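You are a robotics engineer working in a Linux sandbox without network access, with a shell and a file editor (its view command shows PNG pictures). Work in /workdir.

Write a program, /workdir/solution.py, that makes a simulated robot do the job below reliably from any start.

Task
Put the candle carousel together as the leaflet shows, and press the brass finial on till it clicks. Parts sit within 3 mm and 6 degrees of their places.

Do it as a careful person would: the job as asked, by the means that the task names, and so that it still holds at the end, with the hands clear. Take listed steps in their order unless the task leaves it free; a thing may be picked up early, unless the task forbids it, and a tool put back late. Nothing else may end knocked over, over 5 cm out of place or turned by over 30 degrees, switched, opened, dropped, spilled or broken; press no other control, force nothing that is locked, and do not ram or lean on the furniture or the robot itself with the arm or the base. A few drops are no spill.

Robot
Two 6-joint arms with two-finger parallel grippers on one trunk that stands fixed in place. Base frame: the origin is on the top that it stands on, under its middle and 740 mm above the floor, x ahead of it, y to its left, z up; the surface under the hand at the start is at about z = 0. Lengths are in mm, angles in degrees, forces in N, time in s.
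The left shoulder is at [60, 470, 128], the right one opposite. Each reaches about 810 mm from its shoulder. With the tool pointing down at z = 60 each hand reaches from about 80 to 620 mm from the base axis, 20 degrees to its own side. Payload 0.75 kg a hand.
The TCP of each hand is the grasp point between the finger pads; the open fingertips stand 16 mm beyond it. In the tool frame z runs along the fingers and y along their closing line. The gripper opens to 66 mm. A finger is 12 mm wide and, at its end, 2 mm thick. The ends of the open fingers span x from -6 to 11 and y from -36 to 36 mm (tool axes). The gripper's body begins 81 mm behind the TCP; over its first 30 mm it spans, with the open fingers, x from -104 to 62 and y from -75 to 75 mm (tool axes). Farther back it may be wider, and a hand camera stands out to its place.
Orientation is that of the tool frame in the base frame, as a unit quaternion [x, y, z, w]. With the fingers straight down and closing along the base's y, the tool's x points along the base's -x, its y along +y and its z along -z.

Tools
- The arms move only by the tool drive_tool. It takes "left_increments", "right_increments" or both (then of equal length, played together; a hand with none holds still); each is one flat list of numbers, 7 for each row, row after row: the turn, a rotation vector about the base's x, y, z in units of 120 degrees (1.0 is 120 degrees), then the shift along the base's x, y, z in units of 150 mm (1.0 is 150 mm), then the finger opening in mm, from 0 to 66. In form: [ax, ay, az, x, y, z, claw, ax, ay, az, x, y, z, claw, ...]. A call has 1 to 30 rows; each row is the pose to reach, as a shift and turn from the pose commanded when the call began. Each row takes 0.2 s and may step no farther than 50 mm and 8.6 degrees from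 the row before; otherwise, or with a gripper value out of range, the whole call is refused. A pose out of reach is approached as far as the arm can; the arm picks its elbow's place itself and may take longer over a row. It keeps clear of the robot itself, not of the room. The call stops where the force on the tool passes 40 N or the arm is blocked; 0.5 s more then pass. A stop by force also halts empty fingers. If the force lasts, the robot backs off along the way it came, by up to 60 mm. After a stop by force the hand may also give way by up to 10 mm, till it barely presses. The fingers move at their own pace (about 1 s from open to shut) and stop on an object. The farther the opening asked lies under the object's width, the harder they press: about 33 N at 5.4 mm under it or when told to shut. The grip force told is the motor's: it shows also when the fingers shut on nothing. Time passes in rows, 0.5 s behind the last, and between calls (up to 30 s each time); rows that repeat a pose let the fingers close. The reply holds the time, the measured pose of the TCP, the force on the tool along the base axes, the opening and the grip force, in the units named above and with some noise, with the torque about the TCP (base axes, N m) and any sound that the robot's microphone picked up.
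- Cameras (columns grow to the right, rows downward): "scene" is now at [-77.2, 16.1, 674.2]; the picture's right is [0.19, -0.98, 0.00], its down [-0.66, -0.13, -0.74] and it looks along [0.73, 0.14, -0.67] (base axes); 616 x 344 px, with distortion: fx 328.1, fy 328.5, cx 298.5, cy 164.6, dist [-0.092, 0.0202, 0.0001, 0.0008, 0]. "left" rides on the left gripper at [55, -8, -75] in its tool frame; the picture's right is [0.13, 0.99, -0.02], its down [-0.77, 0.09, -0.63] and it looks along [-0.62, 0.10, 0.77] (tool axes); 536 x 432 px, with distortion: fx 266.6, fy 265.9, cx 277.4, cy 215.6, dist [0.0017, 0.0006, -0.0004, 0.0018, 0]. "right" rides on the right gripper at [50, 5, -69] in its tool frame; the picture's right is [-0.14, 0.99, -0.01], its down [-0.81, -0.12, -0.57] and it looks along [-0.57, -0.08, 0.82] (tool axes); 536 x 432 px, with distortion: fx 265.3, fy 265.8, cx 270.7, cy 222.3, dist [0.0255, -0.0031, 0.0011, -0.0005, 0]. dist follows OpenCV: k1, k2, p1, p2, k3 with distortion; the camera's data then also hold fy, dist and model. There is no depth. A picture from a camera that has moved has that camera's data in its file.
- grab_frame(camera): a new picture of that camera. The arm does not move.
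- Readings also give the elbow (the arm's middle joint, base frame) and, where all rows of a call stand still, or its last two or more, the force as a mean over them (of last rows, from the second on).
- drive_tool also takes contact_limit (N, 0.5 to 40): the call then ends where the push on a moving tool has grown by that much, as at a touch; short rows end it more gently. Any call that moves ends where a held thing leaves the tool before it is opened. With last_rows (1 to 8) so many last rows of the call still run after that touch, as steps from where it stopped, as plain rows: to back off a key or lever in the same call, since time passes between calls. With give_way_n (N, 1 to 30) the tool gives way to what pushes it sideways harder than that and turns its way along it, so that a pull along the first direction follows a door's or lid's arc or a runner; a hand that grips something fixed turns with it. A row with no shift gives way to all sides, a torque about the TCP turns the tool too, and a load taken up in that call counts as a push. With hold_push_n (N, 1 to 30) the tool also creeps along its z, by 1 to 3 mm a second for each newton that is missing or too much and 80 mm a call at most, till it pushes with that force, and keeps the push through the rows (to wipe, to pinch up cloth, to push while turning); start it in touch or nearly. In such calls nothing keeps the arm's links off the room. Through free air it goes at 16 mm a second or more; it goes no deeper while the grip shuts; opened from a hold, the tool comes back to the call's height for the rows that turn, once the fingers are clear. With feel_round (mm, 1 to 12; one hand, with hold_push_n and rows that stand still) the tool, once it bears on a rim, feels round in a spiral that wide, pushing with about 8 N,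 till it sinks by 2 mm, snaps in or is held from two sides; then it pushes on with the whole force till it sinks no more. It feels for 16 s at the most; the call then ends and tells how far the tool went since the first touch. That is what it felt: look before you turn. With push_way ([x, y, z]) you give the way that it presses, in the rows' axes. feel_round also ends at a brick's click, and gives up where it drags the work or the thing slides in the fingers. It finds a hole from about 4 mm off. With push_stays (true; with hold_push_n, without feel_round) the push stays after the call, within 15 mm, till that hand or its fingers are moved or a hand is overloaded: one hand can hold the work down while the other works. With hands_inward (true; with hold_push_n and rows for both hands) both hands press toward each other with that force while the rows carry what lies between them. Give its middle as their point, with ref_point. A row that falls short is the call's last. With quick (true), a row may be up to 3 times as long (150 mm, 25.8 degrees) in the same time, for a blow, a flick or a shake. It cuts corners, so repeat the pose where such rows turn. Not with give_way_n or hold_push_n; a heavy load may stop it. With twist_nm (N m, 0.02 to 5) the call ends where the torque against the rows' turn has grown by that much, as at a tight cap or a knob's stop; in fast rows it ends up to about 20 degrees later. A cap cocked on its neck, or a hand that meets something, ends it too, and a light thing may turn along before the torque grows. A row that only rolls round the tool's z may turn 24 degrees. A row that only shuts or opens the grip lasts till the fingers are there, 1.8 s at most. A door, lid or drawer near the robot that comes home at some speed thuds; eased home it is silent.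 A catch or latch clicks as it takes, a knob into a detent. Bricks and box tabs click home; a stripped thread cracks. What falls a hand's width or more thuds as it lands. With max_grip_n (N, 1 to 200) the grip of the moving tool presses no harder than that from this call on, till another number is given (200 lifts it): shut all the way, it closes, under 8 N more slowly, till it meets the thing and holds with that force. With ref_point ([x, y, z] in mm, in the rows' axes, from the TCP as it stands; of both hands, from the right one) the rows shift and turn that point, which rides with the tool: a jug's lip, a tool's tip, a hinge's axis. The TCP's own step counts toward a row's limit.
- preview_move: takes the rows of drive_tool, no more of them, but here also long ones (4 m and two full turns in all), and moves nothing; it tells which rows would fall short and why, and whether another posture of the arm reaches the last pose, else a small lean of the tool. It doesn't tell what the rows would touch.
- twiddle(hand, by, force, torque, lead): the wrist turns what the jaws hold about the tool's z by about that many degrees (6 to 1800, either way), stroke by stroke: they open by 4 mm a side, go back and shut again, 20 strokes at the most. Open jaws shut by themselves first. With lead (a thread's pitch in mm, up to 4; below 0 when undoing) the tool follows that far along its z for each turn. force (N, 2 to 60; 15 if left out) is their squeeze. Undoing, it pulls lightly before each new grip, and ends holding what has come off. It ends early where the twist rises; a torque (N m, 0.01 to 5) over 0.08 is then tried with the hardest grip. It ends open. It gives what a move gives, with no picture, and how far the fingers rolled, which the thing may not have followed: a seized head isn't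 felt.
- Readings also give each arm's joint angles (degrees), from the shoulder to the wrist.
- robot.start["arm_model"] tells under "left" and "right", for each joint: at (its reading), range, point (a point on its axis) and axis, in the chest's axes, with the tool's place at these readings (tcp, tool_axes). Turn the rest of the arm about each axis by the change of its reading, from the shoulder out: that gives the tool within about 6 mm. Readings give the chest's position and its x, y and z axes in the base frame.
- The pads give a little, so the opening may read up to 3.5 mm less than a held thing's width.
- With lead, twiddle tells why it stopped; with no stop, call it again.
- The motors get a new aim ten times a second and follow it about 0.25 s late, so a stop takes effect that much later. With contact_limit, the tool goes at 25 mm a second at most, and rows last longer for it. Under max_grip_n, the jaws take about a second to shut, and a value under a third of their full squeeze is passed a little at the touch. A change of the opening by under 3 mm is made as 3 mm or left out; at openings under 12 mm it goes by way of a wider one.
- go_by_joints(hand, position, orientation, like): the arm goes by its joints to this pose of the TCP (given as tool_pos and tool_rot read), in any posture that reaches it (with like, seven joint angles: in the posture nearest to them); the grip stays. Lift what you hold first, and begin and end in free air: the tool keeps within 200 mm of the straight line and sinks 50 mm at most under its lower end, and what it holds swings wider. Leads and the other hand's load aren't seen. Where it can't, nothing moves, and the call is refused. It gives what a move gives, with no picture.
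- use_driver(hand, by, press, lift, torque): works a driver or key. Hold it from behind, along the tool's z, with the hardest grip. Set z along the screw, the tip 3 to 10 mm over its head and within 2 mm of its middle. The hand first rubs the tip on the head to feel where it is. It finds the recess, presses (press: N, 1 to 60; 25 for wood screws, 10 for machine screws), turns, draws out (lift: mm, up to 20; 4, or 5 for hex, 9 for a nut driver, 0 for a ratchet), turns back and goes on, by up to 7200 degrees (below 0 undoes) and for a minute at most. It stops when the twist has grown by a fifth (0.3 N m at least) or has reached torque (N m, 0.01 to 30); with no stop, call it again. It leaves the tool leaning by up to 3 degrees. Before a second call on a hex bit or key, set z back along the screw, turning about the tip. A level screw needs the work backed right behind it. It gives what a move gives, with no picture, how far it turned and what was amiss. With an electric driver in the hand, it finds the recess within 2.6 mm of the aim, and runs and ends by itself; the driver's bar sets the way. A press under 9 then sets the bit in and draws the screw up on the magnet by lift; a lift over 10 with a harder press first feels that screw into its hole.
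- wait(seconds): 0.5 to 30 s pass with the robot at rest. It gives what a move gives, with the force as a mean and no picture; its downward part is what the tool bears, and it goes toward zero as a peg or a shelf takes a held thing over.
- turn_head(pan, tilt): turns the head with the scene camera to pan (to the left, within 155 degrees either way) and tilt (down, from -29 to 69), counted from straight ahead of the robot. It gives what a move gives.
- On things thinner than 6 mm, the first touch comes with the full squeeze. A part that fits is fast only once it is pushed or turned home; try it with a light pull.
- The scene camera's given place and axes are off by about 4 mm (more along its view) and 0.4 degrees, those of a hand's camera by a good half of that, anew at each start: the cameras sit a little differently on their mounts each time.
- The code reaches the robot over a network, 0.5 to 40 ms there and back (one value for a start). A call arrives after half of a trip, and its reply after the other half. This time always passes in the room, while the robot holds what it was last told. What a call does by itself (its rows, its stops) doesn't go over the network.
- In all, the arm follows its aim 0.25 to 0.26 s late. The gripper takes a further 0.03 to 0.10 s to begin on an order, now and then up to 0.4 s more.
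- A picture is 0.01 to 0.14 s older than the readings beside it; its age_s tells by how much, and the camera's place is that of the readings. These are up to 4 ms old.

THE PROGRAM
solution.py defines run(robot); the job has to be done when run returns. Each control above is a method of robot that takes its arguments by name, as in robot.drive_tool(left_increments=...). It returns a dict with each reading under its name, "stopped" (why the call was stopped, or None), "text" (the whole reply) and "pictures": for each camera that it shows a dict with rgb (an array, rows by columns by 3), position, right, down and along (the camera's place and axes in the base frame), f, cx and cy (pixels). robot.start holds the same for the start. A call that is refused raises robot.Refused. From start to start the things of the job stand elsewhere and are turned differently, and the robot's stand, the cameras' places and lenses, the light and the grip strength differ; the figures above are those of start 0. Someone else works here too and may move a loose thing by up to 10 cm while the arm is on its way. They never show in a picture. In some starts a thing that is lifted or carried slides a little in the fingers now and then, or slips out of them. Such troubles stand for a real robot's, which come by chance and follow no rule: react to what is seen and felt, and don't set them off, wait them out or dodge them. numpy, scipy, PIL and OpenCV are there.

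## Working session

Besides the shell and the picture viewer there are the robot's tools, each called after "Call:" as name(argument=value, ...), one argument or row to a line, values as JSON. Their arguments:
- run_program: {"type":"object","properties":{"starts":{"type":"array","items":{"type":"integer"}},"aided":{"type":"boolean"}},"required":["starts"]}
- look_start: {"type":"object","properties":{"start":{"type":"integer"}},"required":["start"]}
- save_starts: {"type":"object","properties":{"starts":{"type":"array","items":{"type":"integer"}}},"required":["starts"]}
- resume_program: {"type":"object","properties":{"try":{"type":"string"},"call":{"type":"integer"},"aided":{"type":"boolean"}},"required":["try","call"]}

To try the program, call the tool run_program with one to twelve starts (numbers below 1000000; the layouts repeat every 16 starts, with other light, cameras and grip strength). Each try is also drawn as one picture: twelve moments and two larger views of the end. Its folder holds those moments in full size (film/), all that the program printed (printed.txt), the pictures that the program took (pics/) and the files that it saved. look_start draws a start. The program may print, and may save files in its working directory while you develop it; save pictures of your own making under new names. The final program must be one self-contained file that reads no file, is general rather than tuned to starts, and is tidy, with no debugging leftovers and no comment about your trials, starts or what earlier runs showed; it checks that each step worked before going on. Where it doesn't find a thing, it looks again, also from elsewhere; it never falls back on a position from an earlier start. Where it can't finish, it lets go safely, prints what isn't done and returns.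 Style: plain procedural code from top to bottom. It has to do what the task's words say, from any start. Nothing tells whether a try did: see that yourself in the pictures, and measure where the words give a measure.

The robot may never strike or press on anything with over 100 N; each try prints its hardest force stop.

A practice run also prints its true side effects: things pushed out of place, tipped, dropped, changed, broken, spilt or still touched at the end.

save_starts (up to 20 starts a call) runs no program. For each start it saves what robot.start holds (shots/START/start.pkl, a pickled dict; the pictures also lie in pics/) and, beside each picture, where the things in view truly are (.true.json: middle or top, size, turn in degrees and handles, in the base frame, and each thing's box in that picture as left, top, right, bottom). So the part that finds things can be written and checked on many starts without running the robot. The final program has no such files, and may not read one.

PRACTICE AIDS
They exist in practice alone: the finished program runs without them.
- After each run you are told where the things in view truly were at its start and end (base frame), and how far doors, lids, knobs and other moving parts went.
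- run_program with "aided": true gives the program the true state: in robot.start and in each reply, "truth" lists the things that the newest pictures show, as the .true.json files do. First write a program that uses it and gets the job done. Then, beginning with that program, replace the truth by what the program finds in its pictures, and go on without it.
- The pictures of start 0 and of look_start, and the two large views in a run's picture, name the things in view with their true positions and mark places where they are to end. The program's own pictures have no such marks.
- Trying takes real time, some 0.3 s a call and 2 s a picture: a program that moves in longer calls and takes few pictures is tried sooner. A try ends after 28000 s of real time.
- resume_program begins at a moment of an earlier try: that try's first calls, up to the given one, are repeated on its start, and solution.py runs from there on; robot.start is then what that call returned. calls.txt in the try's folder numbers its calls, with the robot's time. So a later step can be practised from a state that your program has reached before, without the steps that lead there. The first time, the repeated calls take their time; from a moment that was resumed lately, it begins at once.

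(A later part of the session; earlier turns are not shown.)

View /workdir/tmp/a.png

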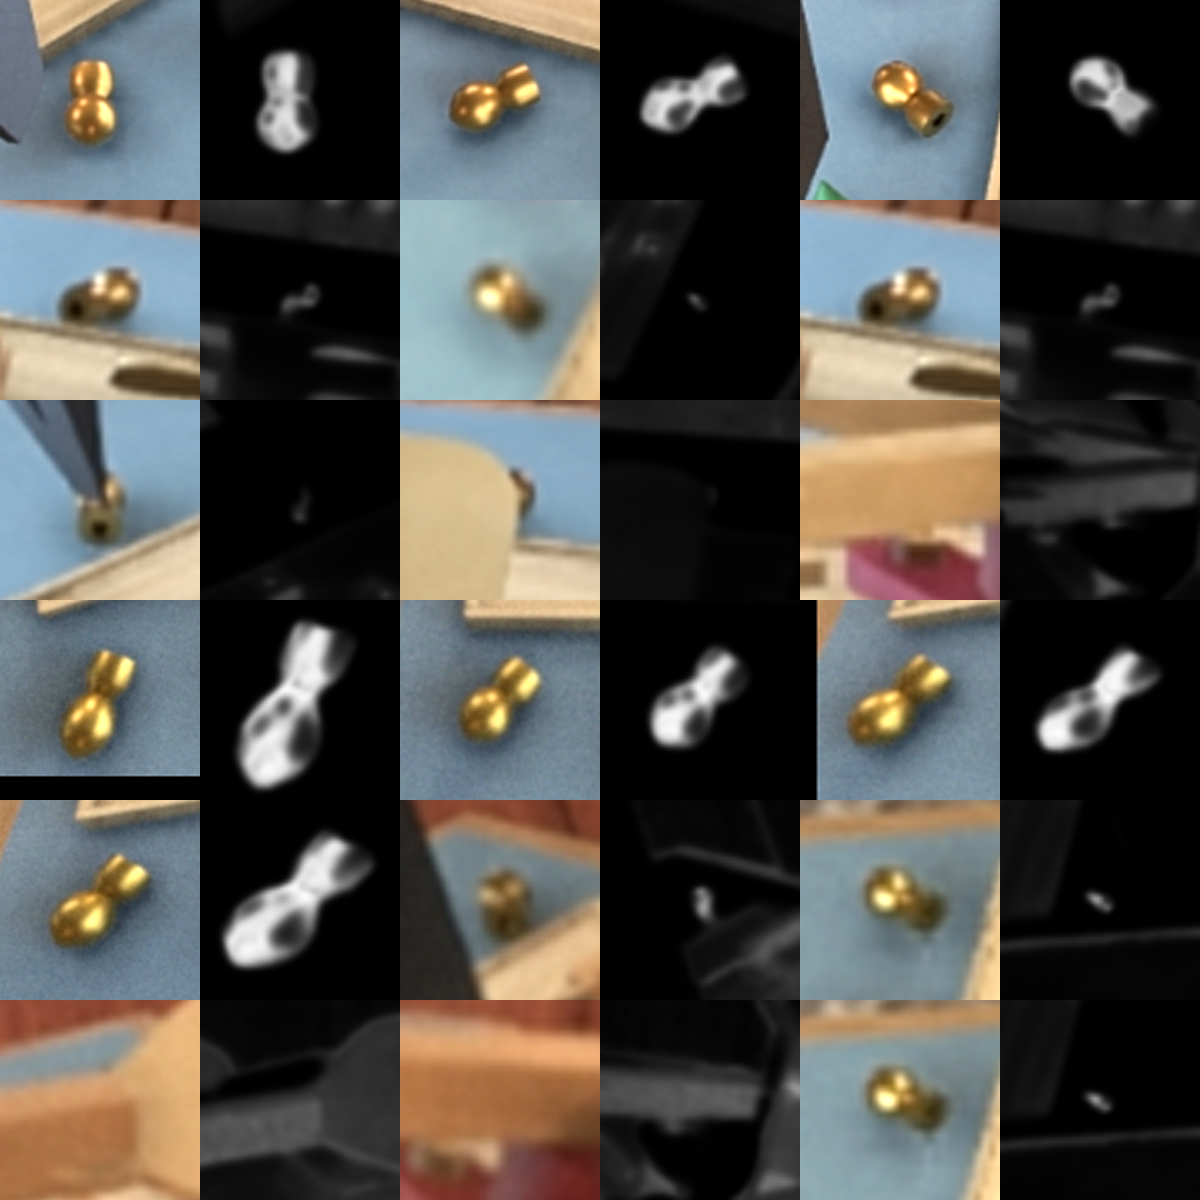

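```bash
cd /workdir && cat dev/src/60_search.py && cat dev/src/80_looking.py
```

```text
# ---------------------------------------------------------------- searching pictures for things

# For each colour: log(red / green), log(green / blue) and log(brightness), then how far each of them varies.
PALETTE = np.array([(-0.5, 0.29, 4.7, 0.22, 0.2, 0.5), (0.65, 0.6, 5.3, 0.2, 0.28, 0.4), (0.95, 0.13, 4.95, 0.35, 0.25, 0.5),
                    (0.27, 0.18, 4.45, 0.15, 0.16, 0.4), (0.04, 0.1, 5.45, 0.1, 0.12, 0.45),
                    (0.3, 0.8, 4.7, 0.16, 0.27, 0.6), (0.24, 0.4, 5.15, 0.13, 0.17, 0.5), (0, 0, 5, 0.2, 0.2, 0.6)],
                   np.float32)
# How well each thing's shape usually fits its edges in a picture.
CLARITY = {**dict.fromkeys(SHAPES, 0.72), **dict.fromkeys(FURNITURE, 0.45),
           "pillar": 0.52, "tree": 0.54, "finial": 0.57, "candle": 0.66}
BENCH = np.array([[150, -640], [820, 640]])
ASPECTS = unit([d for d in product(range(-2, 3), repeat=3) if max(map(abs, d)) == 2] + np.array([0.03, 0.02, 0.01]))


def likeness(view, colour):
    """How well each pixel matches a colour."""
    if colour not in view.colours:
        red, green, blue = np.log(blur(np.asarray(view.picture["rgb"], np.float32), 1) + 8).transpose(2, 0, 1)
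        tint = np.dstack([red - green, green - blue, np.maximum(red, green)])
        view.colours[colour] = np.exp(-0.5 * (((tint - PALETTE[colour, :3]) / PALETTE[colour, 3:]) ** 2).sum(2))
    return view.colours[colour]


def aspects(form):
    """For each side from which a shape may be seen: some edge samples and some points of its surface."""
    if form.aspects is None:
        edges, spots, skin = [], [], some(np.arange(len(form.skin)), 150)
        for eye in form.middle + ASPECTS * (250 + 2 * form.radius):
            picks, rim = outline(form, eye)
            weight = np.cumsum(norm(form.along[picks], axis=1) * (1 + rim[picks]))
            picks = picks[np.searchsorted(weight, np.linspace(0, weight[-1], 100, endpoint=False))]
            lifted = form.point[picks] + 0.15 * (form.first[picks] + form.second[picks])
            edges.append(some(picks[~hidden(form, eye, lifted)], 40))
            spots.append(some(skin[~hidden(form, eye, form.skin[skin], -0.3)], 16))
        form.aspects = np.array(edges), np.array(spots)
    return form.aspects


def find_table_edges(world, view):
    """The table's far edge and its two ends, as frames whose x axis points off the table."""
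    M, middle = inverse(place_of(view)) @ place_of(world.table), middle_of(named(world, "base")[0]) * [1, 1, 0]
    for side, span in ((0, (-520, 520)), (90, (-150, 300)), (-90, (-300, 150))):
        lines = (shift(middle) @ turn(Z, side + np.arange(-8, 8, 0.4))[:, None]
                 @ shift(np.outer(np.arange(*((380, 800) if side else (150, 450)), 3), X))).reshape(-1, 4, 4)
        score = 0
        for x in (-8, 8):
            pixels = project(view, apply(M @ lines, X * x + np.outer(np.linspace(*span, 50), Y)))
            score += (read_at(grain(view, 1.5), pixels) * doubled(np.gradient(pixels, axis=1))).sum((1, 2))
        world.table_edges.append(lines[score.argmax()])


def room_on_table(world, points):
    """How far points are from the table's edges."""
    return np.min([points[..., 0] - BENCH[0, 0]] + [-apply(inverse(edge), points)[..., 0] for edge in world.table_edges], 0)


def clear_of(view, bulk):
    """A mask of the pixels that the balls leave uncovered."""
    mask, bulk = np.ones(view.picture["rgb"].shape[:2], np.float32), bulk[bulk[:, 2] > bulk[:, 3] + 8]
    for pixel, radius in zip(project(view, bulk[:, :3]).round(), view.picture["f"] * bulk[:, 3] / bulk[:, 2]):
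        cv2.circle(mask, (int(pixel[0]), int(pixel[1])), int(radius + 0.7), 0, -1)
    return mask


def unexplained(world, view, but=()):
    """What is left of a view without the robot, the known parts and the known edges."""
    back = inverse(place_of(view))
    free = clear_of(view, np.vstack([view.robot] + [carried(back @ place_of(part), np.insert(part.shape.skin, 3, 1.7, 1))
                                                    for part in world.parts if part.known and part not in but]))
    novel = cv2.erode(free, np.ones((3, 3)))
    for body in world.bodies:
        if body.known and body.name in FURNITURE:
            pixels, tangents, _ = imaged(view, body.shape, back @ place_of(body), showing(world, view, body, 2000))
            ends = (pixels[:, None] + unit(tangents)[:, None] * [[-2], [2]]) * 16
            cv2.polylines(novel, list(ends.round().astype(np.int32)), False, 0.2, 3, cv2.LINE_8, 4)
    for edge in world.table_edges:
        band = apply(back @ place_of(world.table) @ edge @ shift(np.outer(range(-700, 700, 50), Y)),
                     np.array([(-14, 0, 0), (14, 0, 0), (14, 50, 0), (-14, 50, 0)]))
        for piece in band[band[..., 2].min(1) > 40]:
            cv2.fillConvexPoly(novel, project(view, piece).round().astype(np.int32), 0)
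    return Record(view=view, back=back, open=clear_of(view, view.robot), free=free, grain={0: grain(view, 0) * novel[..., None]})


def resemblance(form, poses, leftovers, sigma):
    """How much the views look as if the shape stood at each of the poses."""
    edges, spots = aspects(form)
    total, weights = np.zeros(len(poses)), np.zeros(len(poses))
    for left in leftovers:
        M = left.back @ poses
        middles = apply(M, form.middle)
        seen = np.nonzero(in_picture(left.view, project(left.view, middles)))[0]
        if len(seen):
            M, middles = M[seen], middles[seen]
            side = (np.einsum("ni,nij->nj", middles, M[:, :3, :3]) @ ASPECTS.T).argmin(1)
            pixels, onward, inside = (project(left.view, apply(M, points).astype(np.float32)) for points in (
                form.point[edges][side], (form.point + form.along)[edges][side], form.skin[spots][side]))
            edged = (read_at(grain(left, sigma), pixels) * doubled(onward - pixels)).sum(2)
            edged = np.tanh(2 * edged).reshape(len(seen), 8, -1).mean(2)
            painted = sum(read_at(likeness(left.view, colour), inside) * (form.paint[spots][side] == colour)
                          for colour in set(form.paint))
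            painted = (painted * read_at(left.free, inside)).mean(1)
            weight = np.minimum(1, form.radius * 12 / norm(middles, axis=1))
            total[seen] += weight * (edged.mean(1) - 0.3 * edged.std(1) + 0.1) * (painted + 0.05)
            weights[seen] += weight * read_at(left.open, inside).mean(1) ** 2
    return total / (weights + 0.5)


def hollowness(form, poses, leftovers):
    """How much darker the views are inside the shape's upper holes than round them, for each of the poses."""
    rims, total = (form.kind == HOLE) & (form.first[:, 2] > 0), 0
    for left in leftovers:
        inner, outer = (project(left.view, apply(left.back @ poses, form.point[rims] + form.outward[rims] * mm)) for mm in (-2, 2))
        inside, around = (read_at(left.view.light, pixels)[..., 0] + 0.004 for pixels in (inner, outer))
        total += (np.tanh(3 * (around - inside) / (around + inside)) * read_at(left.open, inner)).mean(1)
    return total / len(leftovers)


def relief(world):
    """The height of the trays and the base over the table, on a 4 mm grid."""
    heights = np.zeros(np.ptp(BENCH, axis=0)[::-1] // 4 + 1, np.float32)
    for body in world.bodies:
        if body.known and body.name in ("base", "pillar tray", "vane tray"):
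            points = apply(inverse(place_of(world.table)) @ place_of(body), body.shape.skin)
            cells = (np.clip(points[:, :2], *BENCH) - BENCH[0]) // 4
            np.maximum.at(heights, tuple(cells.T[::-1].astype(int)), points[:, 2])
    return heights


def guesses(world, name, leftovers):
    """Poses worth a closer look: in the part's seats, and at rest wherever there is something of its colour."""
    form, random, table = world.shapes[name], world.random, place_of(world.table)
    turns = RESTS[name] @ shift(-form.skin[form.paint == form.paint.min()].mean(0))
    lying = random.integers(len(turns), size=(300, 300))
    spots, heights = np.dstack(np.meshgrid(*np.linspace(*BENCH, 300).T)), relief(world) * (name not in FURNITURE)
    levels = read_at(heights, (spots - BENCH[0]) / 4) - apply(turns, form.corners)[..., 2].min(1)[lying]
    total, weights = 0, 0.5
    for left in leftovers:
        pixels = project(left.view, apply(left.back @ table, np.dstack([spots, levels])).astype(np.float32))
        busy = 0.05 + blur(norm(left.grain[0], axis=2), 4) if name not in FURNITURE else 1
        total += read_at(blur(likeness(left.view, form.paint.min()) * left.free, 2) * busy, pixels)
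        weights += read_at(left.free, pixels)
    odds = (total / weights).astype(float) ** 3 + 1e-12
    odds = (odds / (blur(odds, 8) + odds.mean() / 20) ** (0 if name in FURNITURE else 0.7)).ravel()  # lone patches get their share
    odds *= spots[..., 1].ravel() * {"vane tray": 1, "pillar tray": -1}.get(name, 0) >= 0
    odds *= room_on_table(world, np.dstack([spots, levels])).ravel() > 0
    picks = random.choice(len(odds), 8000, p=odds / odds.sum())
    yaws = random.uniform(-1, 1, len(picks)) * (45 if name in FURNITURE else 180)
    leans = random.normal(size=(len(picks), 6)) * errors(0, 30) * random.random((len(picks), 1)) ** 2
    poses = (shift(np.insert(spots.reshape(-1, 2)[picks], 2, 0, 1)) @ turn(Z, yaws)
             @ twist(leans * (name not in FURNITURE)) @ turns[lying.ravel()[picks]])
    points = apply(poses, np.vstack([some(form.corners, 60), some(form.skin, 20)]))
    poses[:, 2, 3] += (read_at(heights, (points[..., :2] - BENCH[0]) / 4 - 0.5) - points[..., 2]).max(1)
    seated = [place_of(seat.carrier) @ seat.pose @ turn(Z, range(0, 360, 6))
              for seat in seats(world, name, RACKS) + seats(world, name, HOMES)]
    return np.vstack([table @ poses, *seated])


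def best_guesses(world, name, views, count):
    """The most promising poses for a kind of thing, each improved by trial and error, the best first."""
    form = world.shapes[name]
    leftovers = [unexplained(world, view) for view in views]
    poses = guesses(world, name, leftovers)
    scores, middles, kept = resemblance(form, poses, leftovers, 3), apply(poses, form.middle), []
    for _ in range(count):
        kept.append(scores.argmax())
        scores[norm(middles - middles[kept[-1]], axis=1) < form.radius / 2] *= 0.85
        scores[kept[-1]] = -1
    poses = poses[kept] @ shift(form.middle)
    free = np.array([2, 2, 0, 0, 0, 0.7] if name in FURNITURE else [0.8, 0.8, 0.4, 1.2, 1.2, 1.5])
    for sigma, step in ((3, 12), (3, 8), (3, 6), (3, 4), (1.5, 4), (1.5, 2), (1.5, 2), (1.5, 1), (0, 1), (0, 0.5)):
        moves = world.random.normal(size=(30, count, 6)) * free * errors(step, step) * np.linspace(0, 1.3, 30)[:, None, None]
        tries = shift(poses[:, :3, 3]) @ twist(moves) @ shift(-poses[:, :3, 3]) @ poses
        scores = resemblance(form, tries.reshape(-1, 4, 4) @ shift(-form.middle), leftovers, sigma).reshape(30, count)
        poses, scores = tries[scores.argmax(0), np.arange(count)], scores.max(0)
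    order = np.argsort(-scores)
    return poses[order] @ shift(-form.middle), scores[order]


def overlaps(world, thing):
    """Whether a part would sit inside something else, or lie sunk into what is under it."""
    points = apply(place_of(thing), some(thing.shape.skin, 60))
    depths = [outside(other.shape, apply(inverse(place_of(other)), points)) + (3 if other.name in FURNITURE else -3)
              for other in world.bodies if other.known and other is not thing
              and norm(middle_of(other) - middle_of(thing)) < other.shape.radius + thing.shape.radius]
    if abs(place_of(thing)[2, 2]) < 0.7:
        points = apply(inverse(place_of(world.table)), points)[None]
        depths.append(points[..., 2] + 3 - read_at(cv2.erode(relief(world), None), (points[..., :2] - BENCH[0]) / 4 - 0.5))
    return thing.name not in FURNITURE and any(np.mean(depth < 0) > 0.25 for depth in depths)


def best_views(world, thing, views):
    return sorted(views, key=lambda view: -len(showing(world, view, thing)))[:4]


def try_at(world, thing, pose, views):
    """Fits a thing of unknown place near a pose, in the views that show most of it."""
    put(world, thing, world.table, inverse(place_of(world.table)) @ pose)
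    loosen(world, thing, *(((12, 12, 0), (0, 0, 2)) if thing.name in FURNITURE else (3, 6)))
    if overlaps(world, thing):
        return Record(quality=0.0, count=0)
    return fit(world, thing, best_views(world, thing, views))


def turned_over(form):
    """Most parts look much the same this way up."""
    return shift(Z * 2 * np.median(form.skin[:, 2])) @ turn(X, 180)


def turn_over(world, part):
    """Takes a part to lie the other way up, in the same place."""
    part.pose = part.pose @ turned_over(part.shape)
    F = adjoint(turned_over(part.shape))
    world.spread[part.slot] = F @ world.spread[part.slot]
    world.spread[:, part.slot] = world.spread[:, part.slot] @ F.T


def lookalikes(thing, pose, rank):
    """A guessed pose, and those that it is easily mistaken for."""
    if thing.name == "base":
        return pose @ turn(Z, range(0, 90, 5 if rank < 2 else 90))
    return [pose, pose @ turned_over(thing.shape)] if pose[2, 2] < 0.7 or thing.name == "vane" else [pose]


def find(world, name, views, least):
    """Searches the views for the things of that name whose places aren't known; they must fit to that share of what is usual."""
    missing = [body for body in named(world, name) if not body.known]
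    if missing:
        poses, scores = best_guesses(world, name, views, 16 + 3 * len(missing))
        finds = []
        for rank in np.nonzero(scores > max(0.11, scores[0] / 2))[0]:
            for pose in lookalikes(missing[0], poses[rank], rank):
                match = try_at(world, missing[0], pose, views)
                merit = match.quality * match.count / (match.count + 10) / CLARITY[name]
                finds.append(Record(pose=pose, quality=match.quality, merit=merit + min(scores[rank], 0.3) / 2 - 0.1))
        for found in sorted(finds, key=lambda found: -found.merit - 0.04 * found.pose[2, 2]):
            if missing and found.merit > least:
                match = try_at(world, missing[0], found.pose, views)
                if match.quality > 0.9 * found.quality:
                    note("find", name, middle_of(missing[0]).round(), found.pose[2, 2], match.quality, match.count, found.merit)  # DEV
                    adopt(world, match)
                    if not overlaps(world, missing[0]):
                        missing.pop(0).known = True
    return not missing


# ---------------------------------------------------------------- looking

def take_view(world, arm):
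    """A new picture from a hand's camera, or from the head's if no arm is given."""
    camera = arm.name if arm else "scene"
    view = new_view(world, world.robot.grab_frame(camera=camera)["pictures"][camera], arm)
    if arm and arm.gap > 65 and not arm.fingers.known:
        arm.fingers.known = track(world, arm.fingers, [view], 0.5)
< truncated lines 255-280 >
... well it sees each point.

    liking rates places for the camera; the screen is more balls that will be in the way."""
    random, count = world.random, 5000
    targets = points[random.choice(len(points), count, p=wants / wants.sum())]
    tools = pointing(heading(targets - SHOULDERS[arm.name]) + random.uniform(-70, 70, count),
                     random.uniform(-10, 75, count), random.normal(0, 60, count))
    sights = unit(random.uniform((-0.4, -0.4, 1), (0.4, 0.3, 1), (count, 3))) * random.uniform(1, 1.6, (count, 1)) * distance
    tools[:, :3, 3] = targets - (tools @ arm.camera.pose @ shift(sights))[:, :3, 3]
    joints = joints_for(arm, tools, 1)
    joints = np.vstack([posture(arm), joints[(leeway(joints) > 6) & (tools[:, 2, 3] > room.floor + ROOMY + 10)]])
    cameras = tool_at(arm, joints) @ arm.camera.pose
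    local = apply(inverse(cameras), points)
    pixels = project(arm.lens, local)
    seen = read_at(clear_of(arm.lens, carried(inverse(arm.camera.pose), bulk_of(arm, visible_hand))), pixels)
    seen *= in_picture(arm.lens, pixels) * np.minimum(1, distance / norm(local, axis=2)) ** 3
    likes = liking(cameras[:, :3, 3]) * (1 - abs(joints - joints[0]).max(1) / 900) * np.where(np.arange(len(joints)), 1, 1.15)
    batches = np.array_split(np.argsort(-likes * (seen @ wants)), len(joints) // 200 + 1)
    best = Record(merit=0)
    for i in islice((i for batch in batches for i in batch[clearance(room, arm, joints[batch], bulk_of(arm)) >= ROOMY - 1]), 40):
        eye = cameras[i, :3, 3]
        if likes[i] * seen[i] @ wants > best.merit:
            seen[i] *= ~behind_things(world, eye, points + 3 * unit(eye - points), [a.load for a in world.arms])
            if screen is not None:
                seen[i] *= ~behind_balls(screen - [*eye, 0], points - eye)
            best = max(best, Record(merit=likes[i] * seen[i] @ wants, joints=joints[i], seen=seen[i]), key=lambda view: view.merit)
    return best


def look_over(world, spots, wants, count):
    """Pictures from the head and from so many places of the hands, which show the spots as much as each is wanted."""
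    for arm in world.arms:
        park(world, arm)
    views, eyes = [take_view(world, None)], [0 * Z]
    floor = max([0] + [part.shape.corners[:, 2].max() for part in world.parts if not part.known])

    def liking(places):
        return np.tanh(norm(places[:, None] - eyes, axis=2).min(1) / 110) * np.exp(-((places[:, 2] - 250) / 150) ** 2)

    for _ in range(count):
        room, options = surroundings(world, floor=floor), []
        for arm in world.arms:
            room.company = [posture(partner(world, arm))]
            options.append(viewpoint(world, room, arm, spots, wants, 280, liking))
        best = int(options[1].merit > options[0].merit)
        if options[best].merit > 0:
            travel(world, world.arms[best], options[best].joints, floor)
            views.append(take_view(world, world.arms[best]))
            eyes.append(place_of(views[-1])[:3, 3])
            wants = wants * (1 - 0.75 * options[best].seen)
            for body in world.bodies[:3]:
                if body.known:
                    track(world, body, views[-1:], 0.38)
    return views


def calibrate(world):
    """Finds the furniture from the head, then learns each arm's errors from how its camera sees the base."""
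    base = world.bodies[0]
    for arm in world.arms:
        park(world, arm)
    take_readings(world, world.robot.turn_head(pan=world.random.uniform(-3, 3), tilt=50))
    scene = take_view(world, None)
    if not all([find(world, name, [scene], 0.6) for name in ("base", "leaflet")]):
        raise Trouble("the base or the leaflet was not found")
    find_table_edges(world, scene)
    for arm in world.arms:
        rim, eyes = apply(place_of(base), spokes(24) * 100 + Z * 30), [0 * Z]
        for _ in range(3):
            view = viewpoint(world, surroundings(world, floor=180), arm, rim, np.ones(len(rim)), 270, lambda places: np.tanh(
                norm(places[:, None] - eyes, axis=2).min(1) / 120))
            if not view.merit:
                raise Trouble("the base is out of sight")
            travel(world, arm, view.joints, 180)
            if not track(world, base, [take_view(world, arm)], 0.42):
                raise Trouble("the base is not where it was seen")
            eyes.append(place_of(arm.camera)[:3, 3])
        park(world, arm)
    if not track(world, base, [take_view(world, None)], 0.33):
        raise Trouble("the base has moved")


def still_there(world, body, views):
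    """False only if the views show the thing's place well, and not the thing."""
    match = fit(world, body, best_views(world, body, views))
    note("still", body.name, match.quality, match.count)  # DEV
    if match.quality > 0.33:
        adopt(world, match)
    return match.count < 60 or match.quality > (0.36 if body.name == "base" else 0.16 if body.seat else 0.27)


def find_base_again(world, views):
    """The base has been moved, with all that is on it."""
    base, riders = world.bodies[0], fitted(world)
    before = base.pose
    for body in (base, *riders):
        body.known = False
    found = find(world, "base", views, 0.8)
    quarters = round(heading((inverse(base.pose) @ before)[:3, 0]) / 90)
    put(world, base, world.table, base.pose @ turn(Z, 90 * quarters) if found else before, (3, 3, 0), (0, 0, 2))
    for body in (base, *riders):
        body.known = True
    if not (found and track(world, base, best_views(world, base, views))):
        raise Trouble("the base was not found")


def skew_in(seat, part):
    """How far a part is turned from the nearest way in which it fits its seat."""
    return wrap(heading((inverse(seat_pose(seat)) @ place_of(part))[:3, 0]), {"vane": 360, "cross": 90}.get(part.name, 1e-6))


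def height_over(seat, part):
    return (inverse(seat_pose(seat)) @ place_of(part))[2, 3]


def centre_in(world, seat, part, height=0.0, doubt=0.3):
    """Takes a part to be on its seat's axis, but for the play that it has there; a vane hangs in its play."""
    yaw = heading((inverse(seat_pose(seat)) @ place_of(part))[:3, 0]) - skew_in(seat, part)
    lean = 2 if part.name in ("hub", "vane") else 1
    put(world, part, seat.carrier, seat.pose @ shift(Z * height) @ turn(Z, yaw) @ turn(Y, 3 * (part.name == "vane")),
        (0.3, 0.3, doubt), (lean, lean, 3))


def settle(world, part, views, within):
    """Counts a part as fitted if it is so near to the bottom of one of its seats; the finial must have clicked."""
    for seat in free_seats(world, part.name, HOMES):
        off = inverse(seat_pose(seat)) @ place_of(part)
        if norm(off[:3, 3]) < 15: note("settle", part.name, off[:3, 3], angle(off[:3, 2], Z), skew_in(seat, part))  # DEV
        if ((seat.carrier.name == "base" or seat.carrier.seat) and norm(off[:3, 3]) < 6
                and angle(off[:3, 2], Z) < 9 and abs(skew_in(seat, part)) < 14):
            centre_in(world, seat, part, off[2, 3], 2)
            track(world, part, views, 0.25)
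            note("settled", height_over(seat, part))  # DEV
            if height_over(seat, part) < within and (part.name != "finial" or world.clicked):
                part.seat = seat


def examine(world, part, views):
    """Finds which way round a loose part is, and whether it is in its place after all."""
    if part.name in ("pillar", "cross", "hub") and place_of(part)[2, 2] < 0:
        turn_over(world, part)
    if part.name in ("spindle", "hub"):
        find_spin(world, part, views)
    settle(world, part, views, 2.2)


def likely_places(world):
    """Where missing parts were last seen, or else the free seats in their racks."""
    return [place for part in world.parts if not part.known
            for place in part.haunts[-3:] or [seat_pose(seat)[:3, 3] for seat in free_seats(world, part.name, RACKS)]]


def survey(world, count, hints=()):
    """Looks the table over, above all round the hints; checks what is known, and searches for the rest."""
    spots = np.array(list(product(range(180, 800, 35), range(-600, 601, 35), [20.0])))
    spots[::3, 2] = 90
    ahead, aside, _ = apply(inverse(place_of(named(world, "leaflet")[0])), spots).T
    spots = spots[(room_on_table(world, spots) > 0) & ((ahead > 0) | (abs(aside) > 211))]
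    wants = np.where(spots[:, 0] > 330, 1, 0.3) + sum(8 * np.exp(-(norm(spots - hint, axis=1) / 130) ** 2) for hint in hints)
    tops = [middle_of(part) + Z * (np.ptp(part.shape.corners[:, 2]) / 2 + 3) for part in fitted(world)]
    unsettle(world)
    views = look_over(world, np.vstack([spots, *tops]), np.r_[wants, [15] * len(tops)], count)
    dump(world, "survey", views)  # DEV
    if not still_there(world, world.bodies[0], views):
        find_base_again(world, views)
    track_rotors(world, views, 180)
    for body in world.bodies[1:]:
        locked = body.seat and body.name in LOCKED_BY and fitted(world, LOCKED_BY[body.name])
        if body.known and body.name != "leaflet" and body.parent.name != "hand" and not locked:
            if not still_there(world, body, views):
                forget(world, body)
            elif body.name in ("pillar", "candle"):
                body.seat = None  # they stay as high as they are left, so their height is measured anew below
    for name in ("pillar tray", "vane tray"):
        find(world, name, views, 0.6)
    for least in (0.9, 0.85, 0.8):
        for name in ("spindle", "cross", "hub", "toadstool", "tree", "candle", "pillar", "vane", "finial"):
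            find(world, name, views, least)
            for part in loose(world, name):
                examine(world, part, best_views(world, part, views))
    snapshot(world, "survey", views)  # DEV


def unsettle(world):
    """Allows that the base has been pushed a little, and that the parts on it have moved within their play."""
    loosen(world, world.bodies[0], (1.5, 1.5, 0), (0, 0, 1))
    for part in fitted(world):
        centre_in(world, part.seat, part)


def find_spin(world, rotor, views, most=180):
    """Turns the base, the spindle or the hub to where the views show its holes and the parts that stand in them."""
    spins = wrap(np.arange(0, 2 * most, 2), 2 * most)
    riders = [part for part in fitted(world) if part.parent is rotor and part.seat.pose[:2, 3].any()]
    leftovers = [unexplained(world, view, [rotor, *riders]) for view in views]
    poses = place_of(rotor) @ turn(Z, spins)
    scores = sum((resemblance(part.shape, poses @ part.pose, leftovers, 3) for part in riders),
                 0.4 * np.maximum(0, hollowness(rotor.shape, poses, leftovers)) - abs(spins) / 1e4)
    note("spin", rotor.name, spins[scores.argmax()], scores.max(), scores[0])  # DEV
    if scores.max() > 1.3 * scores[0] + 0.05 + 0.01 * len(riders):
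        spin = turn(Z, spins[scores.argmax()])
        rotor.pose = rotor.pose @ spin
        for hub in named(world, "hub"):
            if hub.parent is rotor:
                hub.pose = inverse(spin) @ hub.pose
        loosen(world, rotor, 0.3, (0, 0, 3))
        track(world, rotor, views)


def track_rotors(world, views, most):
    """Follows turns of up to so many degrees of the base, and of the spindle and the hub with what rides on them."""
    find_spin(world, world.bodies[0], best_views(world, world.bodies[0], views), most)
    for rotor in fitted(world, "spindle", "hub"):
        track(world, rotor, best_views(world, rotor, views))
        dragged = rotor.name == "spindle" and fitted(world, "hub")
        find_spin(world, rotor, best_views(world, rotor, views), 180 if dragged else most)
        for part in fitted(world, "vane") if rotor.name == "hub" else fitted(world, "toadstool", "tree"):
            track(world, part, best_views(world, part, views))


def track_carousel(world, views):
    """Finds the base and what turns on it anew, after they may have been touched."""
    unsettle(world)
    if not still_there(world, world.bodies[0], views):
        raise Trouble("the base is not where it was")
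    track_rotors(world, views, 30)


def track_load(world, arm, views):
    """Finds how the held part lies between the pads; it may have come square to them, swung about them, or slid."""
    part, held = arm.load, arm.load.pose
    sides = held[:3, FLAT_SIDES[part.name]].T if part.name in FLAT_SIDES else [unit(Y - held[:3, 2] * held[1, 2])]
    squarings = [unit(np.cross(side, Y) * side[1]) * np.arccos(min(1, abs(side[1])))
                 for side in sides if abs(side[1]) > 0.4] or [0 * Z]

    def assume(pose, mm):
        put(world, part, arm.hand, pose)
        loosen(world, part, (mm, 1, mm), (1.5 + mm, 2 * mm, 1.5 + mm), place_of(arm.hand) @ shift(PAD))

    def trial(squaring, swing=0, slide=0 * Z, mm=5):
        pose = shift(PAD + slide) @ turn(Y, swing) @ twist([0, 0, 0, *squaring]) @ shift(-PAD) @ held
        skin = apply(pose, part.shape.skin) - PAD
        aside = norm(skin[:, ::2], axis=1)
        pinched = skin[aside < aside.min() + 4, 1]
        assume(shift(-Y * (pinched.min() + pinched.max()) / 2) @ pose, mm)
        match = fit(world, part, views)
        return Record(merit=match.quality * match.count / (match.count + 8) - 0.01 * mm - (abs(swing) + 2 * norm(slide)) / 1000,
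                      pose=part.pose @ twist(match.gain[part.slot] @ match.errors) if match.count else held)

    trials = [trial(squaring * share, mm=mm) for squaring in squarings
              for share in np.linspace(0, 1, int(norm(squaring) / DEG / 8) + 1) for mm in (1.5, 5)]
    if max(each.merit for each in trials) < 0.8 * CLARITY[part.name]:
        for squaring in squarings:
            trials += [trial(squaring, swing) for swing in range(-90, 91, 12)]
            trials += [trial(squaring, 0, mm * way) for mm in (8, 16, 26) for way in (X, -X, Z, -Z, -held[:3, 2])]
    assume(max(trials, key=lambda each: each.merit).pose, 1.5)
    if track(world, part, views, 0.36):
        return True
    assume(held, 2)
    return False


def watch(world, arm, postures, points, distance):
    """Brings the other hand's camera to where it sees the points from the side, clear of the arm's postures."""
    open_hand(world, partner(world, arm))
    room, tool = surroundings(world), tool_at(arm, postures[-1])
    room.company = [posture(arm), *postures]
    middle = points.mean(0)
    own = unit(middle - apply(tool, arm.camera.pose[:3, 3]))

    def liking(places):
        sights = unit(middle - places)
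        return (0.2 + norm(np.cross(sights, own), axis=1)) * np.exp(-((sights[:, 2] + 0.55) / 0.6) ** 2)

    screen = carried(tool, visible_hand(arm.gap))
    for farther in (1, 1.35, 1.8):
        view = viewpoint(world, room, partner(world, arm), points, np.ones(len(points)), distance * farther, liking, screen)
        if view.merit > 0.04 * len(points):
            break
    if not view.merit:
        raise Trouble("the other hand finds no place to watch from")
    travel(world, partner(world, arm), view.joints)
```

```bash
cd /workdir && cat dev/src/90_task.py
```

```text
# ---------------------------------------------------------------- the steps of the job

def raised(pose, height):
    return shift(Z * height) @ pose


def make_way(world, arm, postures):
    """Parks the other arm if it is near any of the postures."""
    room, other = surroundings(world, world.bodies, floor=-500), partner(world, arm)
    room.company = [posture(other)]
    if clearance(room, arm, np.array(postures), FIST).min() < ROOMY:
        park(world, other)


def fetch(world, name):
    """Takes up a part of that name."""
    pick = plan_pick(world, name)
    arm, part, planned = pick.arm, pick.part, place_of(pick.part)
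    note("PICK", name, arm.name, planned[:3, 3].round(), pick.cost, pick.joints.round(), "tilt", angle(pick.grip[:3, 2], -Z), apply(pick.grip, PAD), pick.opening, pick.gate.tightest, pick.gate.free)  # DEV
    tool, spot = planned @ pick.grip, apply(pick.grip, PAD)
    make_way(world, arm, [pick.gate.joints, pick.joints])
    open_hand(world, arm, pick.opening)
    travel(world, arm, pick.gate.joints)
    part.setbacks += 1
    for doubt, least in ((3, max(0.3, 0.45 - 0.03 * part.setbacks)), (1, 0.2)):
        loosen(world, part, doubt, doubt)
        if not track(world, part, [take_view(world, arm)], least):
            snapshot(world, "lost", world.views[-1:], part)  # DEV
            forget(world, part)
            raise Trouble(f"the {name} is not where it was")
        snapshot(world, "pick", world.views[-1:], part)  # DEV
        if norm(apply(place_of(part), spot) - apply(planned, spot)) > 9 or angle(place_of(part)[:3, 2], planned[:3, 2]) > 12:
            return
        goal = shift(apply(place_of(part), spot) - apply(planned, spot)) @ tool
        if doubt > 1:
            glide(world, arm, shift(6 * unit(place_of(arm.hand)[:3, 3] - goal[:3, 3]) + 2 * Z) @ goal)
    glide(world, arm, raised(goal, 1), 4)
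    line_up(world, arm, goal, PAD, 0.8)
    set_claw(world, arm, 0)
    note("gap", arm.gap, width_of(world, name))  # DEV
    if not width_of(world, name) / 2 < arm.gap < width_of(world, name) + (3 if pick.seat else 20):
        set_claw(world, arm, pick.opening)
        forget(world, part)
        raise Trouble(f"the fingers missed the {name}")
    attach(world, part, arm.hand)
    arm.load, arm.held_gap, part.seat, part.misses = part, arm.gap, None, 0
    glide(world, arm, raised(place_of(arm.hand), 22), 4, freely=False)
    back_out(world, arm)


def release(world, arm, carrier):
    part, arm.load = arm.load, None
    attach(world, part, carrier)
    loosen(world, part, 1.5, 3)
    back_out(world, arm)


def look_at_work(world, arm):
    """Measures the held part and the carousel with both hands' cameras."""
    views = [take_view(world, each) for each in world.arms]
    track_carousel(world, views)
    found = track_load(world, arm, views)
    snapshot(world, "work", views, arm.load)  # DEV
    if not found:
        raise Trouble(f"the {arm.load.name} is not seen in the hand")


def tool_for(arm, seat, height):
    """The tool's pose that holds the part so high over its seat; a round part is held from the side that was planned."""
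    pose = seat_pose(seat) @ shift(Z * height)
    if HOLDS[arm.load.name][1] is ROUND:
        pose = pose @ turn(Z, heading((inverse(pose) @ tool_at(arm, seat.joints) @ arm.load.pose)[:3, 0]))
    tool = pose @ inverse(arm.load.pose)
    if norm(untwist(inverse(tool) @ tool_at(arm, seat.joints))[3:]) > 30 * DEG:
        raise Trouble(f"the {arm.load.name} or its seat has turned")
    return tool


def enter(world, arm, seat, mouth):
    """Lines the part up just over the mouth of its seat, and dips it in by the shoulder alone, which keeps it on its line."""
    part = arm.load
    for offset in (0 * Z, 0 * Z, *spokes(3) * 0.4, 0 * Z, *spokes(4) * 0.8):
        if abs(height_over(seat, part) - mouth - 5) > 2:
            glide(world, arm, tool_for(arm, seat, mouth + 5), 4)
        look_at_work(world, arm)
        joints = joints_for(arm, shift(offset) @ tool_for(arm, seat, mouth - 0.5), bend_of(posture(arm)))
        if not np.isfinite(joints).all():
            break
        upward = np.eye(6)[1] / levers(arm, joints, place_of(part)[:3, 3])[2, 1] / DEG
        line_up(world, arm, tool_at(arm, joints + 4.5 * upward), part.pose[:3, 3], 0.3)
        for depth in (4, 6, 10) if part.name == "candle" else (4, 5.5):
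            follow(world, arm, posture(arm) - np.outer((0.5, 1), upward * (height_over(seat, part) - mouth + depth)), freely=False)
            note("enter", offset, (inverse(seat_pose(seat)) @ place_of(part))[:3, 3] - Z * mouth, "F", world.reply[arm.name + "_contact_force"])  # DEV
            if height_over(seat, part) < mouth - 3:
                look_at_work(world, arm)
                note("entered", (inverse(seat_pose(seat)) @ place_of(part))[:3, 3] - Z * mouth, angle(seat_pose(seat)[:3, 2], place_of(part)[:3, 2]))  # DEV
                if height_over(seat, part) < mouth - 2:
                    return
                break
        glide(world, arm, raised(place_of(arm.hand), 6), 3, freely=False)
    raise Trouble(f"the {part.name} did not go into its seat")


def sink(world, arm, seat, height):
    """Slides the part down its seat's axis to that height."""
    tool = place_of(arm.hand)
    glide(world, arm, shift(seat_pose(seat)[:3, 2] * (height - height_over(seat, arm.load))) @ tool, 4, freely=False)


def insert(world, arm, seat):
    """Puts the held part into its seat and pushes it home."""
    part = arm.load
    hover = joints_for(arm, tool_for(arm, seat, seat.depth + 5), bend_of(seat.joints))
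    points = apply(seat_pose(seat) @ shift(Z * (seat.depth + 5)), np.vstack([some(part.shape.skin, 30), spokes(30) * 9]))
    watch(world, arm, [seat.gate.joints, seat.joints, hover], points, 170)
    track_carousel(world, [take_view(world, partner(world, arm))])
    travel(world, arm, seat.gate.joints)
    look_at_work(world, arm)
    glide(world, arm, tool_for(arm, seat, seat.depth + 12))
    enter(world, arm, seat, seat.depth)
    if part.name == "cross":  # it goes on over the spindle's shoulder, then onto the pillars' pegs
        enter(world, arm, seat, 21.2 * world.size)
        enter(world, arm, seat, 12 * world.size)
    sink(world, arm, seat, -1.5)
    for force in (8, 14, 20, 26, 32) if part.name == "finial" else (3, 6, 10, 13, 16):
        look_at_work(world, arm)
        note("sunk", (inverse(seat_pose(seat)) @ place_of(part))[:3, 3], "F", world.reply[arm.name + "_contact_force"])  # DEV
        if world.clicked if part.name == "finial" else height_over(seat, part) < 1:
            break
        press(world, arm, place_of(part)[:3, 3], -force * Z)
    press(world, arm, place_of(part)[:3, 3], -1.5 * Z)


def deliver(world, arm):
    """Puts the held part in its place, or else lays it down for a better grip."""
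    part = arm.load
    track_load(world, arm, [take_view(world, arm)])
    snapshot(world, "held", world.views[-1:], part)  # DEV
    seat = plan_place(world, arm)
    note("PLACE", part.name, seat.carrier.name, seat_pose(seat)[:3, 3].round(), seat.cost, seat.joints.round(), seat.gate.tightest, seat.gate.free)  # DEV
    part.misses += 1
    world.clicked = False
    if seat.depth:
        insert(world, arm, seat)
    else:
        make_way(world, arm, [seat.gate.joints, seat.joints])
        travel(world, arm, seat.gate.joints)
        glide(world, arm, tool_for(arm, seat, 12))
        sink(world, arm, seat, 0.5)
    release(world, arm, seat.carrier)
    views = [take_view(world, each) for each in (world.arms if seat.depth else [arm])]
    if seat.depth:
        track_carousel(world, views)
    found = track(world, part, views, 0.25 if seat.depth else 0.7 * CLARITY[part.name])
    snapshot(world, "placed", views, part)  # DEV
    if not found:
        forget(world, part)
        raise Trouble(f"the {part.name} is not where it was put")
    if seat.depth:
        settle(world, part, views, 1.4 if part.name == "candle" and part.setbacks < 3 else 2)
    note("PLACED", part.name, bool(part.seat))  # DEV


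def lead(world, plan):
    """Slides or turns the base, or turns the hub, as planned."""
    body, planned = plan.body, place_of(plan.body)
    note("TURN", body.name, heading(plan.sweep[-1][:3, 0]), (plan.sweep[-1] @ planned - planned)[:2, 3].round(), plan.cost, [(way.arm.name, way.path[0].round(), way.path[-1].round()) for way in plan.ways])  # DEV
    first = plan.ways[0]
    if body.name == "hub":
        watch(world, first.arm, [first.gate.joints, *first.path[::4]], apply(planned, spokes(24) * 80 + Z * 30), 220)
    else:
        make_way(world, first.arm, [first.gate.joints])
    for way in plan.ways:
        open_hand(world, way.arm, plan.opening)
        travel(world, way.arm, way.gate.joints)
    track_carousel(world, [take_view(world, arm) for arm in world.arms])
    moved = place_of(body) @ inverse(planned)
    if any(norm((moved @ way.tool - way.tool)[:3, 3]) > 7 for way in plan.ways):
        return
    for way in plan.ways:
        glide(world, way.arm, moved @ way.tool, 6)
        line_up(world, way.arm, moved @ way.tool, PAD, 1)
    if body.name == "base":
        for arm in world.arms:
            set_claw(world, arm, 0)
        note("gap", [arm.gap for arm in world.arms])  # DEV
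    try:
        if min(arm.gap for arm in world.arms) < 8:
            raise Trouble("the fingers missed a cup")
        play(world, [(way.arm, aim_for(way.arm, way.path + posture(way.arm) - way.path[0], np.sign(np.gradient(way.path, axis=0))))
                     for way in plan.ways])
        note("swept", [(posture(way.arm) - way.path[-1], world.reply[way.arm.name + "_contact_force"], way.arm.gap) for way in plan.ways])  # DEV
        body.pose = inverse(place_of(body.parent)) @ plan.sweep[-1] @ place_of(body)
    finally:
        for way in plan.ways:
            set_claw(world, way.arm, plan.opening)
    loosen(world, world.bodies[0], (5, 5, 0), (0, 0, 5))
    track_carousel(world, [take_view(world, arm) for arm in (*world.arms, None)])
    snapshot(world, "turned", world.views[-3:], body)  # DEV
    note("led", untwist(inverse(plan.sweep[-1] @ planned) @ place_of(body)) / errors(1, 1))  # DEV
    for way in plan.ways:
        back_out(world, way.arm)


def due(world):
    """The name of the next part to be fitted, if any."""
    return next((part.name for part in world.parts if not part.seat), None)


def next_step(world, name):
    """Does the next thing that is needed to fit a part of that name."""
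    if holding := [arm for arm in world.arms if arm.load]:
        deliver(world, holding[0])
    elif not loose(world, name):
        raise Trouble(f"the {name} was not found")
    elif plan := plan_preparation(world, name):
        lead(world, plan)
    else:
        fetch(world, name)


def clear_hands(world):
    for arm in (*world.arms, world.arms[0]):
        with suppress(Trouble, world.robot.Refused):
            park(world, arm)


def take_stock(world):
    """Looks everything over, from more and more places while something is missing."""
    clear_hands(world)
    for count in (4, 6, 6):
        survey(world, count, [middle_of(world.bodies[0]), *likely_places(world)])
        if all(body.known for body in world.bodies):
            break


def get_bearings(robot):
    """Finds the arms' errors and all the things; begins anew if the base is moved meanwhile."""
    for attempt in range(5):
        world = new_world(robot, attempt)
        try:
            calibrate(world)
            survey(world, 15)
            return world
        except (Trouble, robot.Refused) as trouble:
            print(f"Starting over, as {trouble}.")
    clear_hands(world)


def assemble(world):
    """Works through the steps while they lead anywhere. Takes stock after every trouble, before the cross and at the end."""
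    unsure, most, troubles = not all(body.known for body in world.bodies), 0, 0
    for _ in range(200):
        try:
            checkpoint(world)  # DEV
            if unsure:
                take_stock(world)
            name = due(world)
            if name is None:
                return
            next_step(world, name)
            unsure = due(world) != name and due(world) in ("cross", None)
        except (Trouble, world.robot.Refused) as trouble:
            print(f"Looking again, as {trouble}.")
            note("TROUBLE", trouble)  # DEV
            dump(world, "trouble")  # DEV
            unsure, troubles = True, troubles + 1
            if troubles > 8:
                return
        if len(fitted(world)) > most:
            most, troubles = len(fitted(world)), 0


def run(robot):
    robot = watched(robot)  # DEV
    world = get_bearings(robot)
    if world is None:
        print("Nothing is done: the carousel's base was not found.")
        return
    assemble(world)
    for arm in world.arms * 2:
        if arm.load:
            arm.load.misses = 3
            with suppress(Trouble, robot.Refused):
                deliver(world, arm)
    clear_hands(world)
    note("END", [(p.name, height_over(p.seat, p).round(1), skew_in(p.seat, p).round(1)) for p in fitted(world)])  # DEV
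    dump(world, "end")  # DEV
    missing = [part.name for part in world.parts if not part.seat]
    print(f"Not fitted: {', '.join(missing)}." if missing else "The carousel is complete and the finial has clicked.")
```

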